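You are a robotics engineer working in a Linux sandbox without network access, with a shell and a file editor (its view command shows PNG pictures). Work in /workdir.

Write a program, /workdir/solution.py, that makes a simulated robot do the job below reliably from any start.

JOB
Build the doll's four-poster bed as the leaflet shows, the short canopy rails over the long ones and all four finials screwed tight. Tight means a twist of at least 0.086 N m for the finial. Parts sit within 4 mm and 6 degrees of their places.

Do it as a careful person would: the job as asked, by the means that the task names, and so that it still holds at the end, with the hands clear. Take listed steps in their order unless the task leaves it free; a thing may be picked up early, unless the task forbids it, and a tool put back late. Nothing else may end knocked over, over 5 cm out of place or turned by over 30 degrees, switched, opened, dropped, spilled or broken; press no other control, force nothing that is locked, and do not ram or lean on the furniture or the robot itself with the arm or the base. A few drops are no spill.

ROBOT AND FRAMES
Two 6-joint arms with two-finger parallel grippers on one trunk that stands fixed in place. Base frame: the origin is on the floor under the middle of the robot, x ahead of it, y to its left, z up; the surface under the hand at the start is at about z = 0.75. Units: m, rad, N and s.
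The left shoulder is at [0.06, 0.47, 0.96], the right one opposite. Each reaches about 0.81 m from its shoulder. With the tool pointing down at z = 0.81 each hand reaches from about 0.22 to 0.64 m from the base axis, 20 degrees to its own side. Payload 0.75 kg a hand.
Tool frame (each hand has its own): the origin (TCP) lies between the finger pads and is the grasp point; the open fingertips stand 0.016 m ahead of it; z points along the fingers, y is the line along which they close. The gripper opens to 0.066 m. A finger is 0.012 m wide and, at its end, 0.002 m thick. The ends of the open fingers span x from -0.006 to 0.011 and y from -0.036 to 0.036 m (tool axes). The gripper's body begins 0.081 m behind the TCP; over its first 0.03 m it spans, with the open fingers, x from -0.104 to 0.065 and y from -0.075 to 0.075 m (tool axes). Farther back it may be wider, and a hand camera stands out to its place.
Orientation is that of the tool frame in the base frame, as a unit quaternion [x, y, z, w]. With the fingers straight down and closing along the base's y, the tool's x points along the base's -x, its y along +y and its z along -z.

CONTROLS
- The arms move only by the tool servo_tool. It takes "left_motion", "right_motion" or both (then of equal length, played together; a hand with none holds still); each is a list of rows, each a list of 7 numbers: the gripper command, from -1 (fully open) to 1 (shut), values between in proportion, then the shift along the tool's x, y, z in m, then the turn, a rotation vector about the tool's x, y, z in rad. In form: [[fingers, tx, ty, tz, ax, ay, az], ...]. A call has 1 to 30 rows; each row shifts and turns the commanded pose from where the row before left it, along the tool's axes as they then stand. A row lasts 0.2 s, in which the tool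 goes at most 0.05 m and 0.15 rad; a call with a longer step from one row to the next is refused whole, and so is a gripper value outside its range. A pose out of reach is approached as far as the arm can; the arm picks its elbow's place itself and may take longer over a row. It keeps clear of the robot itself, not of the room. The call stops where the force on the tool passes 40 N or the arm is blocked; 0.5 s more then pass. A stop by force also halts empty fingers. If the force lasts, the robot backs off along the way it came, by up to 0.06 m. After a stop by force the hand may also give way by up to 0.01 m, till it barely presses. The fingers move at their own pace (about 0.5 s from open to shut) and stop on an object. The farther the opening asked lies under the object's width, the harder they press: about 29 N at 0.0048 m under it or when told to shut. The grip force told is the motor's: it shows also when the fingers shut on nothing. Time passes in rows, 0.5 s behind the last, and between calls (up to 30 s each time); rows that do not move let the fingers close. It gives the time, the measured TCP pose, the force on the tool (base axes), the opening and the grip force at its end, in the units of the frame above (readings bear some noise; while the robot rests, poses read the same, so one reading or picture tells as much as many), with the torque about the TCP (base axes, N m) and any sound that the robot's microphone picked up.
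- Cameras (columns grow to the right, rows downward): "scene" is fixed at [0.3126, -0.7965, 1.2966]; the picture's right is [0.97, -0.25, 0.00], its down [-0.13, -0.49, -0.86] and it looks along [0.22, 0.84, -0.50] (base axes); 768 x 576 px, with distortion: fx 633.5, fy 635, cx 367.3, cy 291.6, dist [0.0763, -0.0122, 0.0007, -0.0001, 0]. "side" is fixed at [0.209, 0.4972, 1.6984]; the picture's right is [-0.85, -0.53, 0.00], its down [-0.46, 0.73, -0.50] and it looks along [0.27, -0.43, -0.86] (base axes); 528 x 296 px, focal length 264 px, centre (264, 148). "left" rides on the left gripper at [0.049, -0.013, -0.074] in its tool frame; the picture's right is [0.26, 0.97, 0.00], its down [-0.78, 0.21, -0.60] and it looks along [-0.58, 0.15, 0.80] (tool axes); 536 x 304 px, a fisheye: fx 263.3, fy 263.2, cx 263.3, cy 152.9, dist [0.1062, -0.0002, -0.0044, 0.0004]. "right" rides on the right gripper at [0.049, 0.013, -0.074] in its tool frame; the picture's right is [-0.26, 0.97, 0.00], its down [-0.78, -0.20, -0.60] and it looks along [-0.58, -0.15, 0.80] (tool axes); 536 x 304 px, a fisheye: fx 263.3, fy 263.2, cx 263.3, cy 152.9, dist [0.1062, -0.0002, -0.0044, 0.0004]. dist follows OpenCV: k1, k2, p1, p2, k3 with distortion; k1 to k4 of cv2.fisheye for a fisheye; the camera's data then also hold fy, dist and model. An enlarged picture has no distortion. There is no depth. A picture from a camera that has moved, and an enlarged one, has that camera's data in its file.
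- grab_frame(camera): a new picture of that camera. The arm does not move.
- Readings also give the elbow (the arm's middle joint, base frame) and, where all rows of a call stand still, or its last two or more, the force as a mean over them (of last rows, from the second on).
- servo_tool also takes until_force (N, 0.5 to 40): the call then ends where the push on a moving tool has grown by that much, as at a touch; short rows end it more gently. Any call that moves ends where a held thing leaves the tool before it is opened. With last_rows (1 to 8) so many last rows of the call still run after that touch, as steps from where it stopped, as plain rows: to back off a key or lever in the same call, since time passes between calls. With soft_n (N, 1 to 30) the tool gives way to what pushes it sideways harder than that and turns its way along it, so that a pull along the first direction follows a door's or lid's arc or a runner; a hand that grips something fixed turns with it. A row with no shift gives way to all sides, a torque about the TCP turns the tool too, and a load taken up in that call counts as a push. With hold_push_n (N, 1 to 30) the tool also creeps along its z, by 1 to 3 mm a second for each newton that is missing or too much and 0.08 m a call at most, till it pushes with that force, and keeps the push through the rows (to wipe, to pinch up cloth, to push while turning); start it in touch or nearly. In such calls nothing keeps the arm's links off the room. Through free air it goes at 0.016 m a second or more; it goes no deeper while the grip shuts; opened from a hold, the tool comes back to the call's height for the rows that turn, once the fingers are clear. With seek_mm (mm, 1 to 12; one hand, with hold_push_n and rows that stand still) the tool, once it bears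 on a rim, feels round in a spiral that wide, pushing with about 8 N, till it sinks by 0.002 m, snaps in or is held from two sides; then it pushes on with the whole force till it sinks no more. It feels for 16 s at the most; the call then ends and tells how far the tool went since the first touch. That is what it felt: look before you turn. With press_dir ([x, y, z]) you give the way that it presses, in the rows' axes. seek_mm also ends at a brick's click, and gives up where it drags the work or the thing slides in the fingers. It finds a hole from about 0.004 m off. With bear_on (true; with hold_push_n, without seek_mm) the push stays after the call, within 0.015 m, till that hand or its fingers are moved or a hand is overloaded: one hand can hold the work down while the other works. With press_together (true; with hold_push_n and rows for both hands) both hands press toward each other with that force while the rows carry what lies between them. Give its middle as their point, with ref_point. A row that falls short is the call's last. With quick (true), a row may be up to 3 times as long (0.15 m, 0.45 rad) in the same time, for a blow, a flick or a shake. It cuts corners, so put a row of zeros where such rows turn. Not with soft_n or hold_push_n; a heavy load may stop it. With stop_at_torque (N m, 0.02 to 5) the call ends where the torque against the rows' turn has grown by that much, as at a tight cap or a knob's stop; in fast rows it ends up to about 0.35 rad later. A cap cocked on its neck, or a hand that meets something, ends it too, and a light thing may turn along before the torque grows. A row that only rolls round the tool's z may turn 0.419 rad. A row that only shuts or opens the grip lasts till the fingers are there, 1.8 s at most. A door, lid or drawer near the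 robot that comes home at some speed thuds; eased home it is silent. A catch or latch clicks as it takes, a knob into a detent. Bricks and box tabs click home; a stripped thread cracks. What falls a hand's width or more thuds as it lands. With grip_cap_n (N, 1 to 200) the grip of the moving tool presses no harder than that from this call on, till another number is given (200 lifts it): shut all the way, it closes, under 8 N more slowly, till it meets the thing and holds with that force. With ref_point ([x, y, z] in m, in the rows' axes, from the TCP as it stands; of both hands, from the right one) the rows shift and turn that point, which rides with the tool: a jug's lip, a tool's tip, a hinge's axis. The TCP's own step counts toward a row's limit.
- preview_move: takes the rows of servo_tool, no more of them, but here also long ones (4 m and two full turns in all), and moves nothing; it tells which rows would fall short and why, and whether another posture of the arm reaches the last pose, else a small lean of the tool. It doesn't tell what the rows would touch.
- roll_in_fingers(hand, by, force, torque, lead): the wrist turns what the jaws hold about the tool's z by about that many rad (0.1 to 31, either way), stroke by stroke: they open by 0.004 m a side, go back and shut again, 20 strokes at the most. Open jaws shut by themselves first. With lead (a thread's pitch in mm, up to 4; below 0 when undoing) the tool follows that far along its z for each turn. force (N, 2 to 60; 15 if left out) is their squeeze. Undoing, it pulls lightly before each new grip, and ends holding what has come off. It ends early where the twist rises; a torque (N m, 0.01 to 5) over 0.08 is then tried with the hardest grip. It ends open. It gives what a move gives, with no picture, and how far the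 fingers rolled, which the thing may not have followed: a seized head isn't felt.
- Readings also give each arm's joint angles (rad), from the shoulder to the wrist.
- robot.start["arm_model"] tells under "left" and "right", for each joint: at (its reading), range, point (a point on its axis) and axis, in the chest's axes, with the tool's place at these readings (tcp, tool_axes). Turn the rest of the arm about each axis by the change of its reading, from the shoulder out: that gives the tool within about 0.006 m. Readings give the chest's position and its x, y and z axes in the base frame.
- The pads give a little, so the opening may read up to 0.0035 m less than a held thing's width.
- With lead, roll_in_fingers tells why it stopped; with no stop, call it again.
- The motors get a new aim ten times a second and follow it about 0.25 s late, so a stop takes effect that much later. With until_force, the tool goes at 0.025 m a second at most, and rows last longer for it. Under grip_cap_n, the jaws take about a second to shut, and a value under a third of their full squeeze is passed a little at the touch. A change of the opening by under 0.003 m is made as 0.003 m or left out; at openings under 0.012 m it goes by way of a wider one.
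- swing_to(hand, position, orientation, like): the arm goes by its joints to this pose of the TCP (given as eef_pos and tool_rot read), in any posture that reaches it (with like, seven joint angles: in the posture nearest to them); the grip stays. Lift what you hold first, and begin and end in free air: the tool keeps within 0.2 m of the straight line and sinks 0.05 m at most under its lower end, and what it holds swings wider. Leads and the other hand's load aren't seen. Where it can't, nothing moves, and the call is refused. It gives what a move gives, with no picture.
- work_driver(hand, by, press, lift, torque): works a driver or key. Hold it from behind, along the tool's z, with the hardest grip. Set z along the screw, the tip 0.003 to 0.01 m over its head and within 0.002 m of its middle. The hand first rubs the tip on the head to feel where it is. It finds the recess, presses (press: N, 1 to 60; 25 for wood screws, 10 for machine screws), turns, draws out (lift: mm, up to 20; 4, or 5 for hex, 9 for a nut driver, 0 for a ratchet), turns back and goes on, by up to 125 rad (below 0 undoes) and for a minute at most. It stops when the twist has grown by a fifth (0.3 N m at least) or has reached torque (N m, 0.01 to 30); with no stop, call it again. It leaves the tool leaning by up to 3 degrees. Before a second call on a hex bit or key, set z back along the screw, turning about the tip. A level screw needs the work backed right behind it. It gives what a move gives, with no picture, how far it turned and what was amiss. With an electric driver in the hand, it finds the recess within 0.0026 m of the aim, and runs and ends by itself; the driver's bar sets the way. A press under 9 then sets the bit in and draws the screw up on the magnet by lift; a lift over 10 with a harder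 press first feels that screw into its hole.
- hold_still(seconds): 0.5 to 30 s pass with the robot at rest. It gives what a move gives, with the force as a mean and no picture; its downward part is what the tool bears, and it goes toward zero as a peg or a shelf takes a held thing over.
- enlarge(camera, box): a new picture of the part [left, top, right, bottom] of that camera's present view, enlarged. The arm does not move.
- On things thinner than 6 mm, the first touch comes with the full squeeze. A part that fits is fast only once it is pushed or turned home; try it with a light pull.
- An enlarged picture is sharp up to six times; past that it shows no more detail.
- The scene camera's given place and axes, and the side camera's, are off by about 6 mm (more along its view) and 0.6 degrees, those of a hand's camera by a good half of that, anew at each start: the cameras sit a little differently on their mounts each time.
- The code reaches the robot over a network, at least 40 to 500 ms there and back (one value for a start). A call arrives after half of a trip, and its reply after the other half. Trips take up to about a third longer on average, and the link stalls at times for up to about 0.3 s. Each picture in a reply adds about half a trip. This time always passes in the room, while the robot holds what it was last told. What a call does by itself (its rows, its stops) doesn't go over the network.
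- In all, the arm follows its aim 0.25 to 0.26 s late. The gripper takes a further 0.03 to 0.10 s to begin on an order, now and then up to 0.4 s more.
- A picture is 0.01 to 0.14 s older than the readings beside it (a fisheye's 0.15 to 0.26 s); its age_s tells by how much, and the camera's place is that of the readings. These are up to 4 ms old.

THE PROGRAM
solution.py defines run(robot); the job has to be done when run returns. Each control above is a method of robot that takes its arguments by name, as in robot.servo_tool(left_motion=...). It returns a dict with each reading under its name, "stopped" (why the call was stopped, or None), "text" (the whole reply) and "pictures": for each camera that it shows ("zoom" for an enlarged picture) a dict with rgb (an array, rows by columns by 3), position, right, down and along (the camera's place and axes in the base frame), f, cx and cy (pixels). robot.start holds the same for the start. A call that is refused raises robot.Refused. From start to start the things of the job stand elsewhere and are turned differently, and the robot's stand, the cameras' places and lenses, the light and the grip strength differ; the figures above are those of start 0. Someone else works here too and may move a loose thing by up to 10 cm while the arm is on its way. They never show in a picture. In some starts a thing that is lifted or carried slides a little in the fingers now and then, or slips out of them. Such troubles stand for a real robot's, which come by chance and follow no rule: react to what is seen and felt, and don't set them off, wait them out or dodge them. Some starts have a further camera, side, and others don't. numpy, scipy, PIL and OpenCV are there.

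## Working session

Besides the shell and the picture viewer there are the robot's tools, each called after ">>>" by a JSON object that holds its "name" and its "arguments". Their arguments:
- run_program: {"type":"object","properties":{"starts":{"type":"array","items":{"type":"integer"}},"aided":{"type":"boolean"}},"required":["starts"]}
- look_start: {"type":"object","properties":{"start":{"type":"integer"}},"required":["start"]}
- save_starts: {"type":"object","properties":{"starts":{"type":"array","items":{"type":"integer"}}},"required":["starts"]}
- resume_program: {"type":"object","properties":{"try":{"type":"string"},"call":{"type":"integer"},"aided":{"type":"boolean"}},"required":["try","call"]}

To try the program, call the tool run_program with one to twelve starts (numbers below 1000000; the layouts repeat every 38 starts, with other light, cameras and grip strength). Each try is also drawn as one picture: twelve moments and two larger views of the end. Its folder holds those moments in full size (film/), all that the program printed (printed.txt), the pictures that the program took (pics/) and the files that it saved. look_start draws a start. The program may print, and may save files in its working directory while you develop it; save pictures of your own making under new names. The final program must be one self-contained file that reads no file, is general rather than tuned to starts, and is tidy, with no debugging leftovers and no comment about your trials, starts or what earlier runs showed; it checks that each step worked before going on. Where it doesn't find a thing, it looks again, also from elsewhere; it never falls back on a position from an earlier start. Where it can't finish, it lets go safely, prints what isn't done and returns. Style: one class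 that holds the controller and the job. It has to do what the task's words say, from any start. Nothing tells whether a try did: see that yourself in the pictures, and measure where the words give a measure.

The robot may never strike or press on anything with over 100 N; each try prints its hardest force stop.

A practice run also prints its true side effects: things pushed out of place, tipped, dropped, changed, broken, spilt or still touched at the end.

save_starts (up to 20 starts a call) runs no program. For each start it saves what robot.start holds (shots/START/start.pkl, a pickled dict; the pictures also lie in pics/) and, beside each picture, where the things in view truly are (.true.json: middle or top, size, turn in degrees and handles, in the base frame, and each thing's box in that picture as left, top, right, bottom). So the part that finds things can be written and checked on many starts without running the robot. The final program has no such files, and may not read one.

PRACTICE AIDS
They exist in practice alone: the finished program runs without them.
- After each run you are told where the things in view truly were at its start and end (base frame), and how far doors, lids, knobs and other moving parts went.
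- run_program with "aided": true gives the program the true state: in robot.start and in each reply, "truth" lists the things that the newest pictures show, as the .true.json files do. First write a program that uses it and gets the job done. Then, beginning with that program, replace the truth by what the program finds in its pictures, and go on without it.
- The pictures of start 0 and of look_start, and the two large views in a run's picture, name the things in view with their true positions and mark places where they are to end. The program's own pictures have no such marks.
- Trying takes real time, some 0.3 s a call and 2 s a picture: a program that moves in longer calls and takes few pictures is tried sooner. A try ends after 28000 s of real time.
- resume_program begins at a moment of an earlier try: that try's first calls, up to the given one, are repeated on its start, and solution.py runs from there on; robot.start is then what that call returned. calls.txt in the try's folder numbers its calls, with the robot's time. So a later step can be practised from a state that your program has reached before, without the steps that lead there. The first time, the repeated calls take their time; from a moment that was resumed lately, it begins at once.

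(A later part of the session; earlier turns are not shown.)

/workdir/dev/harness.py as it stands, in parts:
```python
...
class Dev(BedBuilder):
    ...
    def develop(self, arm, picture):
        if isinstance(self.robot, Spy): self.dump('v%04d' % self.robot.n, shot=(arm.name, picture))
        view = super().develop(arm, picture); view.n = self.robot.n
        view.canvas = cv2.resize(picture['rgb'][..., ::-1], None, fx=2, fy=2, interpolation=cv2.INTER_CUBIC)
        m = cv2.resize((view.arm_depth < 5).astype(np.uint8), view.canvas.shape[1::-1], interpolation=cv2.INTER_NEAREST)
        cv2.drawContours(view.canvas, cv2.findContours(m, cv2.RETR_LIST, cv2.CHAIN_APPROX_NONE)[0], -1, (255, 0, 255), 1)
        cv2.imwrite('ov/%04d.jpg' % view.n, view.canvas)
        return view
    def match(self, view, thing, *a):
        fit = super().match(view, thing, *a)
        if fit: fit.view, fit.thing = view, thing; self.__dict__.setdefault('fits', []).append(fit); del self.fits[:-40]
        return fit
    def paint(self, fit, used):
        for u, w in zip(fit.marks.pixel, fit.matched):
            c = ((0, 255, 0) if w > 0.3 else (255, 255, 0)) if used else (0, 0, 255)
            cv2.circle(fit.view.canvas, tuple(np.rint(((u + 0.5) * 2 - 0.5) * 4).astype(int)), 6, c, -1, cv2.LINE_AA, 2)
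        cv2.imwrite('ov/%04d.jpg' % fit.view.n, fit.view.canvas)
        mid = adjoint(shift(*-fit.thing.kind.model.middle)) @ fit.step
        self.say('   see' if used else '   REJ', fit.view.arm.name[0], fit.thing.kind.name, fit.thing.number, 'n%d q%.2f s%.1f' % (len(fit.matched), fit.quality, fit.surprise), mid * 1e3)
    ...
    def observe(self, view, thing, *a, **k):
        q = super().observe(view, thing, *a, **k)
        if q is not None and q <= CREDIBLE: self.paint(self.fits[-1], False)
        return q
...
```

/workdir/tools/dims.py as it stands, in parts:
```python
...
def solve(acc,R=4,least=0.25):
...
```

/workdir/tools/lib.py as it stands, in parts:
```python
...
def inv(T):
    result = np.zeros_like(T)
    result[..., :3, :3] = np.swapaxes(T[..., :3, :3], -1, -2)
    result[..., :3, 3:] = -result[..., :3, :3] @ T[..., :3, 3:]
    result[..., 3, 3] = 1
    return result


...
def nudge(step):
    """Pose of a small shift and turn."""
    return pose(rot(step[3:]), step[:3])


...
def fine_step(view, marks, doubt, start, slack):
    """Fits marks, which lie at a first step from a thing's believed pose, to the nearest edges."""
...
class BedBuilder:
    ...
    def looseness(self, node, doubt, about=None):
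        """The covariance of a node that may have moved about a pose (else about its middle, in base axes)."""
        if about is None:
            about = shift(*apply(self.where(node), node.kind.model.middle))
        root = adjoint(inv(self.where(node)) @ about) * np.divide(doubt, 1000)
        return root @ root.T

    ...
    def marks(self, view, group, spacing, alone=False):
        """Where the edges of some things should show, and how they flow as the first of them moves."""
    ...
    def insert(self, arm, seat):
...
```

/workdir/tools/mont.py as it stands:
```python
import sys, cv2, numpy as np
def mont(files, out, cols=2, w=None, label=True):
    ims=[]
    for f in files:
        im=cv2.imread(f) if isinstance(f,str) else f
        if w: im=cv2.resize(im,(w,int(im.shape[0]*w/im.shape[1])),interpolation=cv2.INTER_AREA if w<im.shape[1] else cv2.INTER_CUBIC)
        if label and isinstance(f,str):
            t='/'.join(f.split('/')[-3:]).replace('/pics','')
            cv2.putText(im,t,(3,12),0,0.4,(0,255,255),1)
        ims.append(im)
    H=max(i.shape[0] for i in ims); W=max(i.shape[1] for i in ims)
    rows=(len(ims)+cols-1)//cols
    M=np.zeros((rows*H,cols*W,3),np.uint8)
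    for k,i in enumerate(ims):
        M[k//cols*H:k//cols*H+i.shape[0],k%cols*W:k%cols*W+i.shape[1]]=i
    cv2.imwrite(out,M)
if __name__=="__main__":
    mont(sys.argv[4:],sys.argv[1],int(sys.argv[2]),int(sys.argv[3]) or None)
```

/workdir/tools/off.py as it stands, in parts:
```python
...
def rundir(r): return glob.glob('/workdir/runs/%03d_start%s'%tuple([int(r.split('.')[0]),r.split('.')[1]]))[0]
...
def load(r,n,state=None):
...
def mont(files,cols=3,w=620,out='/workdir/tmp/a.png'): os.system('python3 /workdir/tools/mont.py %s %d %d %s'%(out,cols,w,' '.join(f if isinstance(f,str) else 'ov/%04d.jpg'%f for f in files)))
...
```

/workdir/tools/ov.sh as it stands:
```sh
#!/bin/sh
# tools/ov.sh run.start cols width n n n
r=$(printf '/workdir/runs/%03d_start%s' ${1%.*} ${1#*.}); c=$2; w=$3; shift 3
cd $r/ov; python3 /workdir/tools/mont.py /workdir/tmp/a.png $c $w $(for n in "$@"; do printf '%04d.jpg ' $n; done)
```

View /workdir/runs/011_start0/film.png

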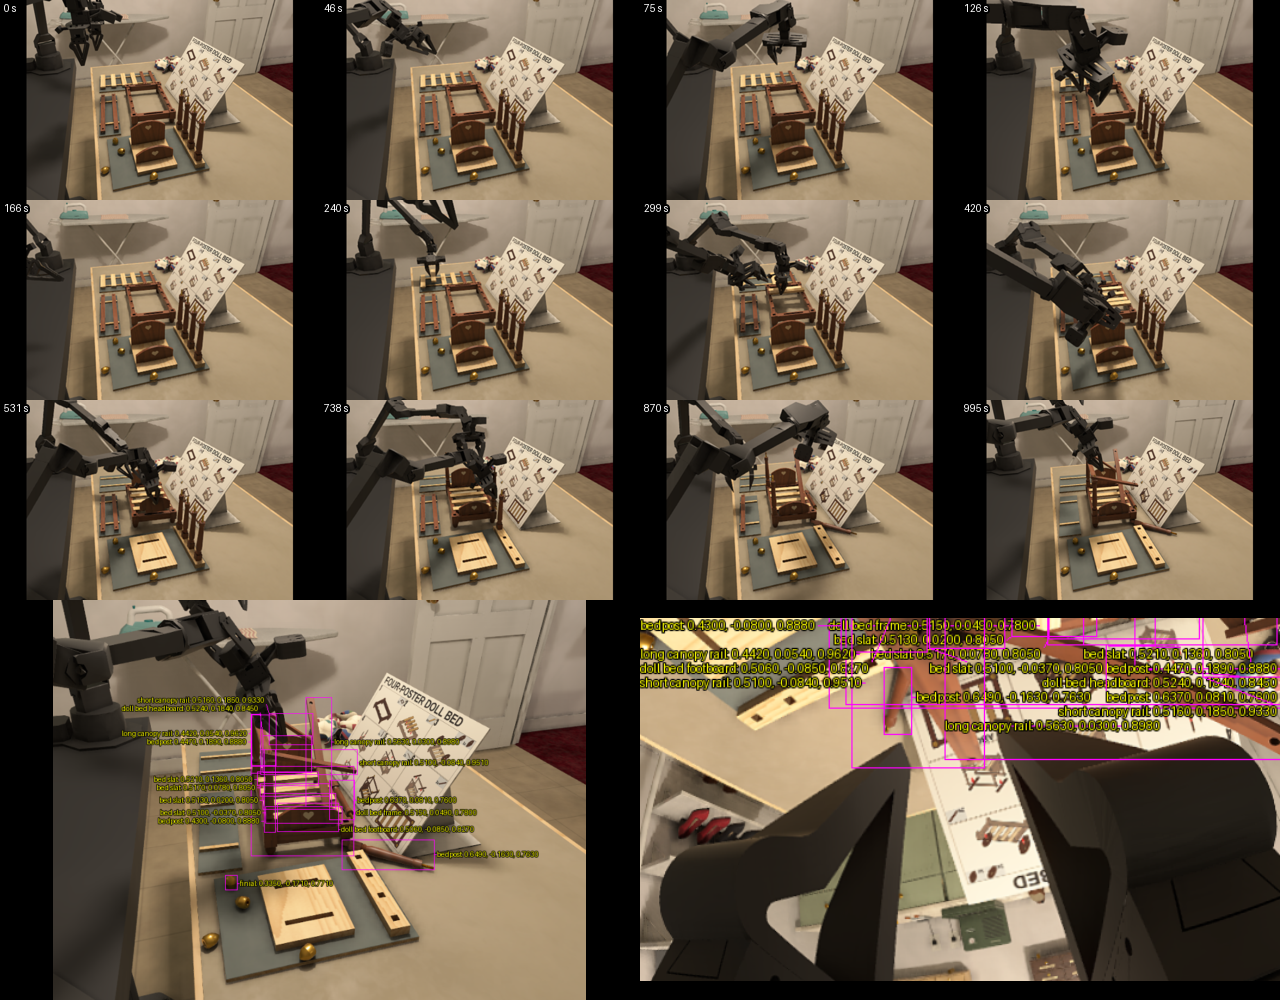

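```bash
cd /workdir && awk -F'[# ]' '($2>=305 && $2<=338)||($2>=378&&$2<=395)' runs/011_start0/log.txt | grep -v "^ " | tr -s ' ' | cut -c1-120; tools/ov.sh 11.0 3 620 326 328 330 386 388 389
```

```text
#306 see r post 27 n192 q0.93 s0.6 [ 1.5 -1.3 1.5 13. 21.8 -10.7]
#309 clasp right opening 17.8 of 19.0
#311 see r post 27 n92 q0.87 s1.0 [-0.6 0.8 -0.3 -4.8 -5. 6.2]
#311 over left (0,0,160 t20 w17) [341.9 -45.6 875. ]
#315 see l post 27 n178 q0.72 s2.0 [ -0.8 0.6 -1.5 -5.8 -17.7 3.2]
#318 clasp left opening 15.1 of 17.0
#321 see r post 27 n155 q0.67 s2.2 [ 0.2 1. -1.9 27.8 5.7 17.8]
#322 see l post 27 n144 q0.73 s2.0 [ 0.6 -0.2 0.3 -1.2 0.3 -3.8]
#326 see l frame 9 n207 q0.87 s0.8 [-0.2 -0.5 -0. -0.6 0.3 -0.6]
#326 see l post 27 n155 q0.83 s1.0 [ -2.7 1.2 2.1 -3.8 -51.2 20.8]
#328 see r frame 9 n279 q0.80 s1.4 [-0.4 -0.1 0. -0.2 0.6 0.3]
#328 see r post 27 n191 q0.86 s0.9 [ 1.9 -0.1 -3.1 49.6 11.8 1.8]
#330 see r frame 9 n309 q0.82 s1.3 [ 0. -0.1 -0. -0.2 0.1 0. ]
#330 see r post 27 n188 q0.86 s1.1 [-0. 0.2 0.1 1.2 0.5 0.3]
#331 see l frame 9 n214 q0.86 s1.2 [-0.3 -0.1 -0.1 -0.3 0.4 -0.2]
#331 see l post 27 n154 q0.78 s0.8 [ -1.5 0. 1.2 -50.9 -16.1 -17.6]
#331 above [[ 6.4 1.5 20.7]] [ 2.8 3.5 12.9]
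#332 down [[ 2.5 1.7 14.2]]
#333 see r frame 9 n318 q0.79 s0.8 [ 0. 0. 0. -0.2 0.1 0.3]
#333 see r post 27 n192 q0.84 s0.6 [ 0.6 -1.1 -0.3 47.4 20.9 11.1]
#333 stuck [[-0.8 0.3 13.9]]
#336 see r frame 9 n313 q0.84 s0.8 [-0. 0. -0. -0.1 0.1 0.1]
#336 see r post 27 n191 q0.88 s1.8 [ 0.2 0.1 0.2 4. -2.4 2.6]
#337 see l frame 9 n231 q0.83 s0.6 [-0. 0.1 0. 0.2 -0.1 -0.4]
#337 see l post 27 n153 q0.74 s0.9 [ -1.8 1.1 -0.1 -58.2 -31.1 6.5]
#337 above [[ 4. 0.7 21.1]] [ 3. 3.3 14.2]
#338 down [[ 1.3 1. 13.4]]
#380 clasp right opening 18.1 of 19.0
#382 see r post 25 n142 q0.91 s0.6 [-0.1 0.2 0.2 9.4 -3.5 0.5]
#384 see r frame 9 n248 q0.88 s0.6 [ 0.2 0.3 0. 0.2 0.2 -0.1]
#384 see r post 25 n132 q0.82 s0.7 [ 0. 0.1 0.1 -4. 0.8 0.6]
#386 see l frame 9 n245 q0.90 s2.2 [ 0.4 -0.7 0.1 -1.4 -0.7 -1.4]
#386 see l post 25 n170 q0.81 s0.8 [ 0.4 -0.3 -1.9 22.8 -59.3 -21.1]
#388 see l frame 9 n253 q0.79 s1.1 [ 0. 0.1 -0. 0.1 0.2 -0. ]
#388 see l post 25 n177 q0.85 s0.8 [-0.3 0.1 0.2 -0.4 -3.7 -1. ]
#389 see r frame 9 n223 q0.84 s2.7 [ 0.1 0.4 0.1 0.9 0.2 -0.7]
#389 see r post 25 n121 q0.82 s1.2 [ 0. -0.7 2.8 -23.7 66.4 39.4]
#389 above [[-5. -3.1 18.9]] [7.1 4.3 7.8]
#390 down [[-0.2 -0.6 13.1]]
#391 see l frame 9 n261 q0.86 s1.8 [-0. 0. -0. -0. 0.2 0.3]
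#391 see l post 25 n160 q0.84 s1.0 [ -0.8 -0.1 -2.1 28.4 -69.8 -35.3]
#391 stuck [[ 5.5 2. 10.9]]
#394 see l frame 9 n246 q0.91 s0.8 [-0. 0. 0. -0.1 0. -0.3]
#394 see l post 25 n175 q0.81 s0.6 [ 2.3 -0.3 -0.4 37. 11. -2.7]
#395 see r frame 9 n244 q0.91 s1.8 [ 0.4 -0.1 -0.1 -0.4 -0.6 -0.5]
#395 see r post 25 n129 q0.66 s1.2 [-1.3 -0. 1.2 5.6 51.5 41.5]
#395 above [[-4.8 5.9 24.5]] [7.8 4.2 9.3]
```

View /workdir/tmp/a.png

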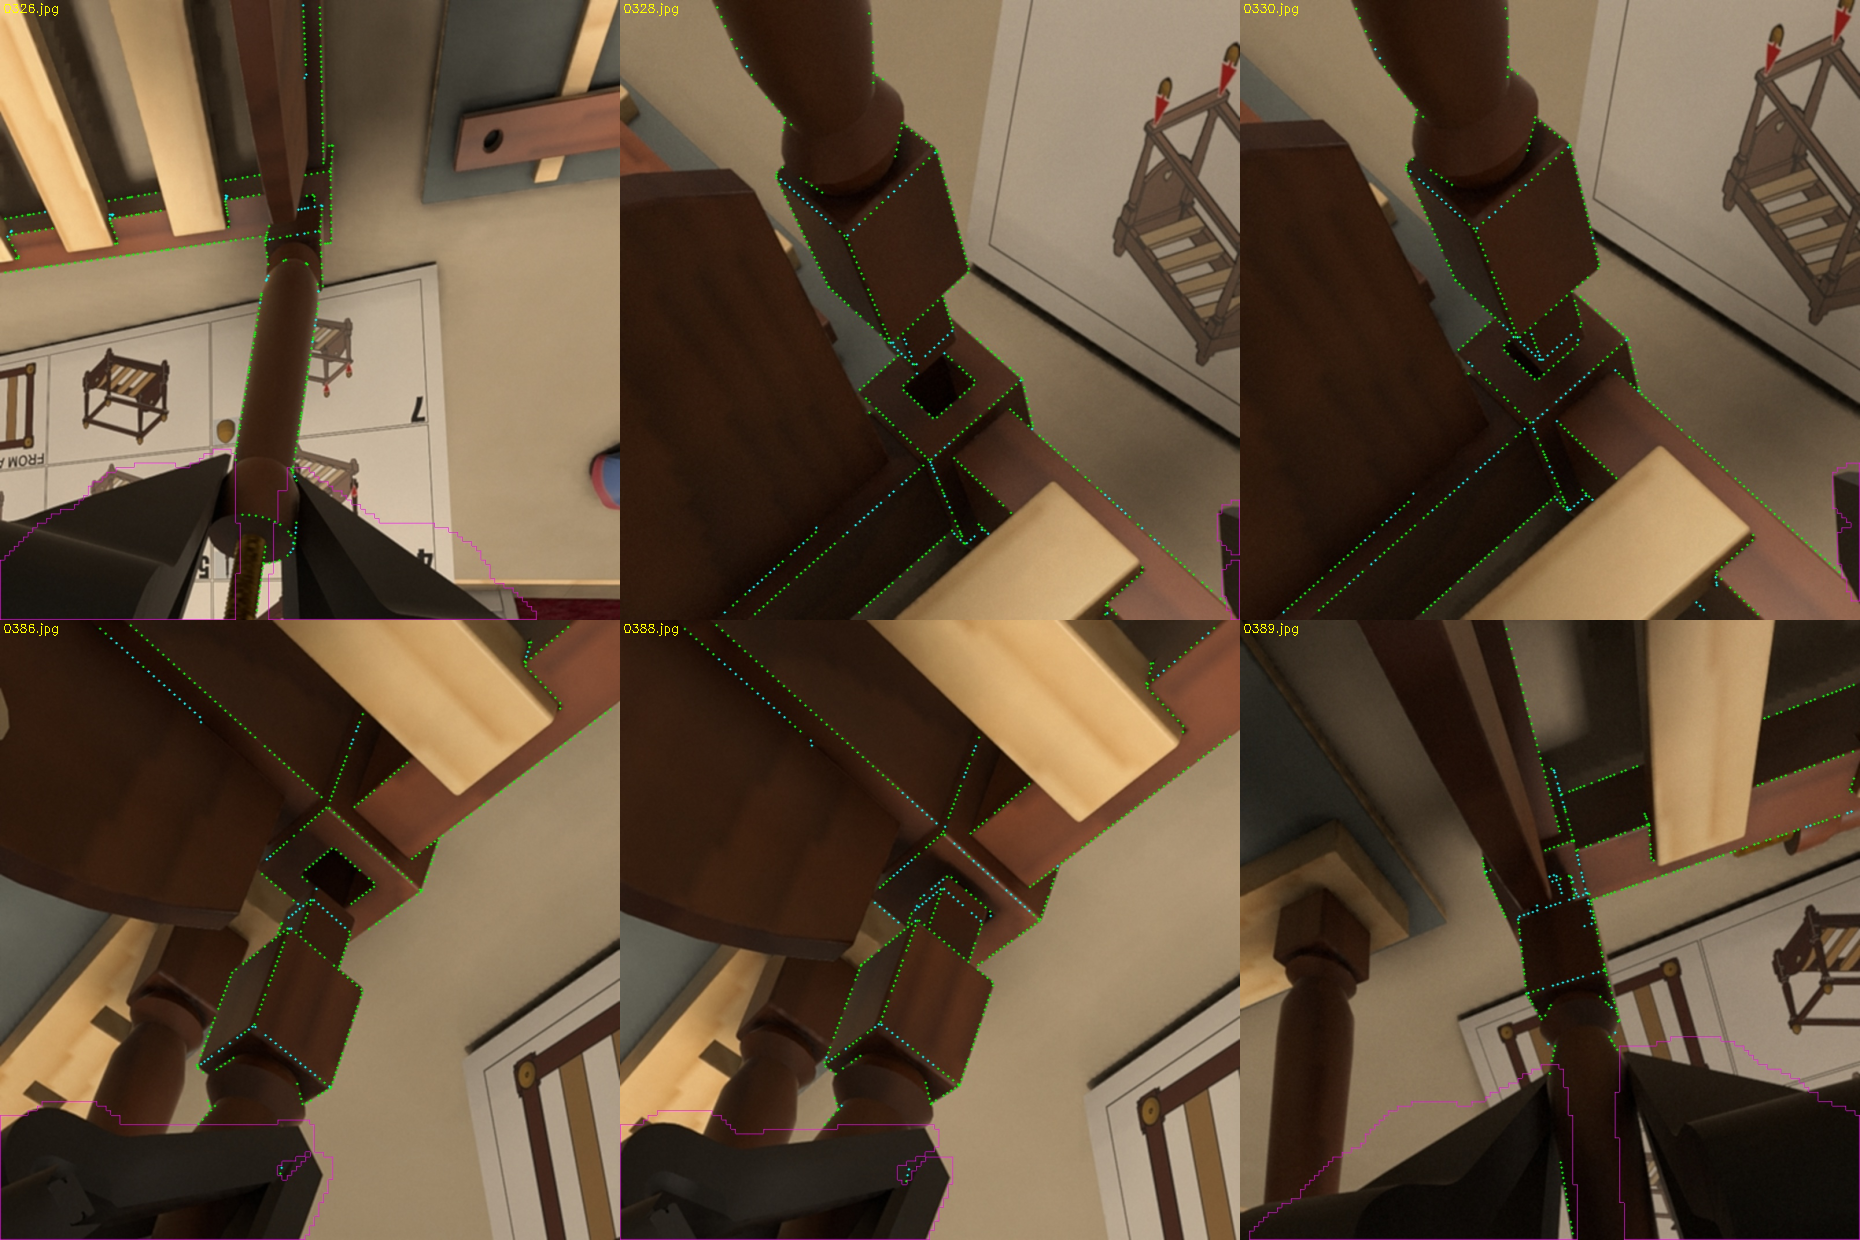

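```bash
cd /workdir && cat tools/dims.py; cat > tmp/t2.py <<'EOF'
import sys; sys.path.insert(0,'/workdir/tools')
from off import *
def joint(r,ns,num):
    d,_=load(r,ns[-1]); views=[]
    for n in ns:
        e=Dev(None,rundir(r)+'/st/v%04d.pkl'%n); d.robot.n=n; views.append(d.develop(d.arms[e.shot[0]=='right'],e.shot[1]))
    part=d.nodes[num]; d.observe(views[-1],d.frame)
    D=d.looseness(part,(5,5,5,90,90,90)); fits=[d.match(v,part,D) for v in views]
    for f in fits: print('single q%.2f'%f.quality,f.step*1e3,'sd',np.sqrt(np.diag(np.linalg.inv(f.information+np.linalg.inv(D))))*1e3)
    for it in range(4):
        L=sum(f.information for f in fits)+np.linalg.inv(D); x=np.linalg.solve(L,sum(f.pull for f in fits))
        print('joint',x*1e3,'chi',[np.sqrt((x-f.step)@f.information@(x-f.step)).round(1) for f in fits])
        part.place=part.place@nudge(x)
        fits=[fine_step(v,d.marks(v,[part],5),np.linalg.inv(L)*(4 if it<3 else .01),np.zeros(6),1.5) for v in views]
        print('  q',[round(f.quality,2) for f in fits])
    for f,v in zip(fits,views): f.view=v; f.thing=part; d.paint(f,True)
joint('11.0',[330,331],27); joint('11.0',[388,389],25)
mont([330,331,388,389],2,900)
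EOF
python3 tmp/t2.py
```

```text
# per-line offsets of a kind's model, from many views:  dims.py kind state run run ...
import sys; sys.path.insert(0,'/workdir/tools')
from off import *
from collections import defaultdict
def collect(names,runs,state,span=9,pick=None):
    acc=defaultdict(list)
    for r in runs:
        for n in (pick or shots)(r):
            d,v=load(r,n,state)
            for t in d.things:
                if t.kind.name not in names: continue
                if state is None or len(t.kind.grips) or t.kind is FRAME:
                    q=BedBuilder.observe(d,v,t)
                    if not q or q<0.55: continue
                m=d.marks(v,[t],5)
                if len(m.pixel)<12: continue
                o,s=edge_peaks(v,m,span); g=np.einsum('ij,ijk->ik',m.normal,m.flow[...,:3]); P=apply(inv(d.where(t))@d.eye(v),m.point)
                for i in range(len(o)): acc[t.kind.name,m.line[i]%1000].append((g[i]/np.linalg.norm(g[i]),o[i]/np.linalg.norm(g[i])*1e3,s[i],P[i],m.outward[i],m.scale[i]))
    return acc
def solve(acc,R=4,least=0.25):
    for (name,l),L in sorted(acc.items()):
        if len(L)<60: continue
        M=KINDS[name].model; G=np.array([a[0] for a in L]); O=np.array([a[1] for a in L]); S=np.sqrt(np.array([a[2] for a in L])); sc=np.array([a[5] for a in L])/1e3
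        k=np.flatnonzero(M.lines==l); tol=np.hypot(0.15,0.5/sc)[:,None]
        if k[0]>=len(M.edges):
            f=M.flanks[(k-len(M.edges))%len(M.flanks)].mean(0)*1e3; out=np.array([a[4] for a in L]); xs=np.arange(-2,2,0.05)
            c=[(S*np.exp(-0.5*((O-x*out[:,None])/tol)**2)).max(1).mean() for x in xs]; print(name,'flank z%.1f r%.2f'%tuple(f[:2]),'n',len(L),'dr %.2f'%xs[np.argmax(c)]); continue
        e=M.edges[k].mean(0); xs=np.arange(-R,R+.01,R/20); best=(0,)
        if np.linalg.norm(e[3:6])<0.5:
            P=np.array([a[3] for a in L]); a=(G*unit(P-e[:3])).sum(1); b=G[:,2]; na,nb=EX,EZ
        else: na,nb=e[6:9],e[9:]; a,b=G@na,G@nb
        for x in xs:
            for y in xs:
                c=(S*np.exp(-0.5*((O-(x*a+y*b)[:,None])/tol)**2)).max(1).mean()*(1-0.05*(x*x+y*y)/R**2)
                if c>best[0]: best=(c,x,y)
        if np.hypot(*best[1:])>least: print(name,e[:3]*1e3,'t',np.abs(e[3:6]).argmax() if np.linalg.norm(e[3:6])>.5 else 'o','n',len(L),'->',(best[1]*na+best[2]*nb).round(1),'%.1f'%best[0])
if __name__=='__main__':
    Dev.say=lambda *a:0; Dev.paint=lambda *a:0
    solve(collect(sys.argv[1].split(','),sys.argv[3:],None if sys.argv[2]=='-' else sys.argv[2]),5 if 'tray' in sys.argv[1] else 2)
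#331    see l frame 9 n214 q0.86 s1.2 [-0.3 -0.1 -0.1 -0.3  0.4 -0.2]
single q0.86 [-0.1  0.1  0.   2.1  0.8  0.7] sd [0.3 0.7 0.8 8.8 4.3 8.7]
single q0.78 [ -0.2  -4.8   1.5 -49.6 -10.3 -12. ] sd [ 0.3  0.1  1.2  2.   5.3 12.3]
joint [ -1.2  -4.1   2.4 -41.    4.8  -6.7] chi [np.float64(9.8), np.float64(7.8)]
  q [np.float64(0.72), np.float64(0.69)]
joint [-0.  -0.2 -0.1 -1.3  0.8 -4.1] chi [np.float64(1.5), np.float64(1.1)]
  q [np.float64(0.66), np.float64(0.8)]
joint [ 0.  -0.  -0.3 -1.5  0.9 -9.1] chi [np.float64(2.3), np.float64(2.0)]
  q [np.float64(0.6), np.float64(0.81)]
joint [ 0.1  0.  -0.1 -0.6 -0.9 -2. ] chi [np.float64(2.0), np.float64(1.6)]
  q [np.float64(0.67), np.float64(0.79)]
#331    see r post 27 n192 q0.67 s0.1 [ 0. -0. -0.  0.  0.  0.]
#331    see l post 27 n158 q0.79 s0.3 [-0.  0.  0. -0. -0. -0.]
#389    see r frame 9 n223 q0.84 s2.7 [ 0.1  0.4  0.1  0.9  0.2 -0.7]
single q0.85 [-0.2 -0.1  0.4  2.8 -7.3 -3.4] sd [ 1.4  0.6  1.3  5.  10.9  9.6]
single q0.78 [-5.7 -0.6  3.1 21.9 56.8 29.1] sd [ 0.2  0.7  0.9 12.2  3.7 13.6]
joint [ -5.5  -2.1   3.2 -12.3  54.6   5.3] chi [np.float64(7.5), np.float64(4.4)]
  q [np.float64(0.6), np.float64(0.76)]
joint [-0.1 -0.1 -0.2 -3.3  4.4  4.7] chi [np.float64(0.9), np.float64(0.4)]
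  q [np.float64(0.62), np.float64(0.8)]
joint [-0.1 -0.2 -0.3 -6.4  2.8  5.3] chi [np.float64(0.6), np.float64(0.5)]
  q [np.float64(0.63), np.float64(0.8)]
joint [-0.1 -0.1 -0.2 -3.1  1.8  9. ] chi [np.float64(0.3), np.float64(0.8)]
  q [np.float64(0.62), np.float64(0.77)]
#389    see l post 25 n187 q0.62 s0.1 [ 0.  0. -0. -0.  0.  0.]
#389    see r post 25 n129 q0.77 s0.2 [-0.  0. -0. -0. -0.  0.]
```

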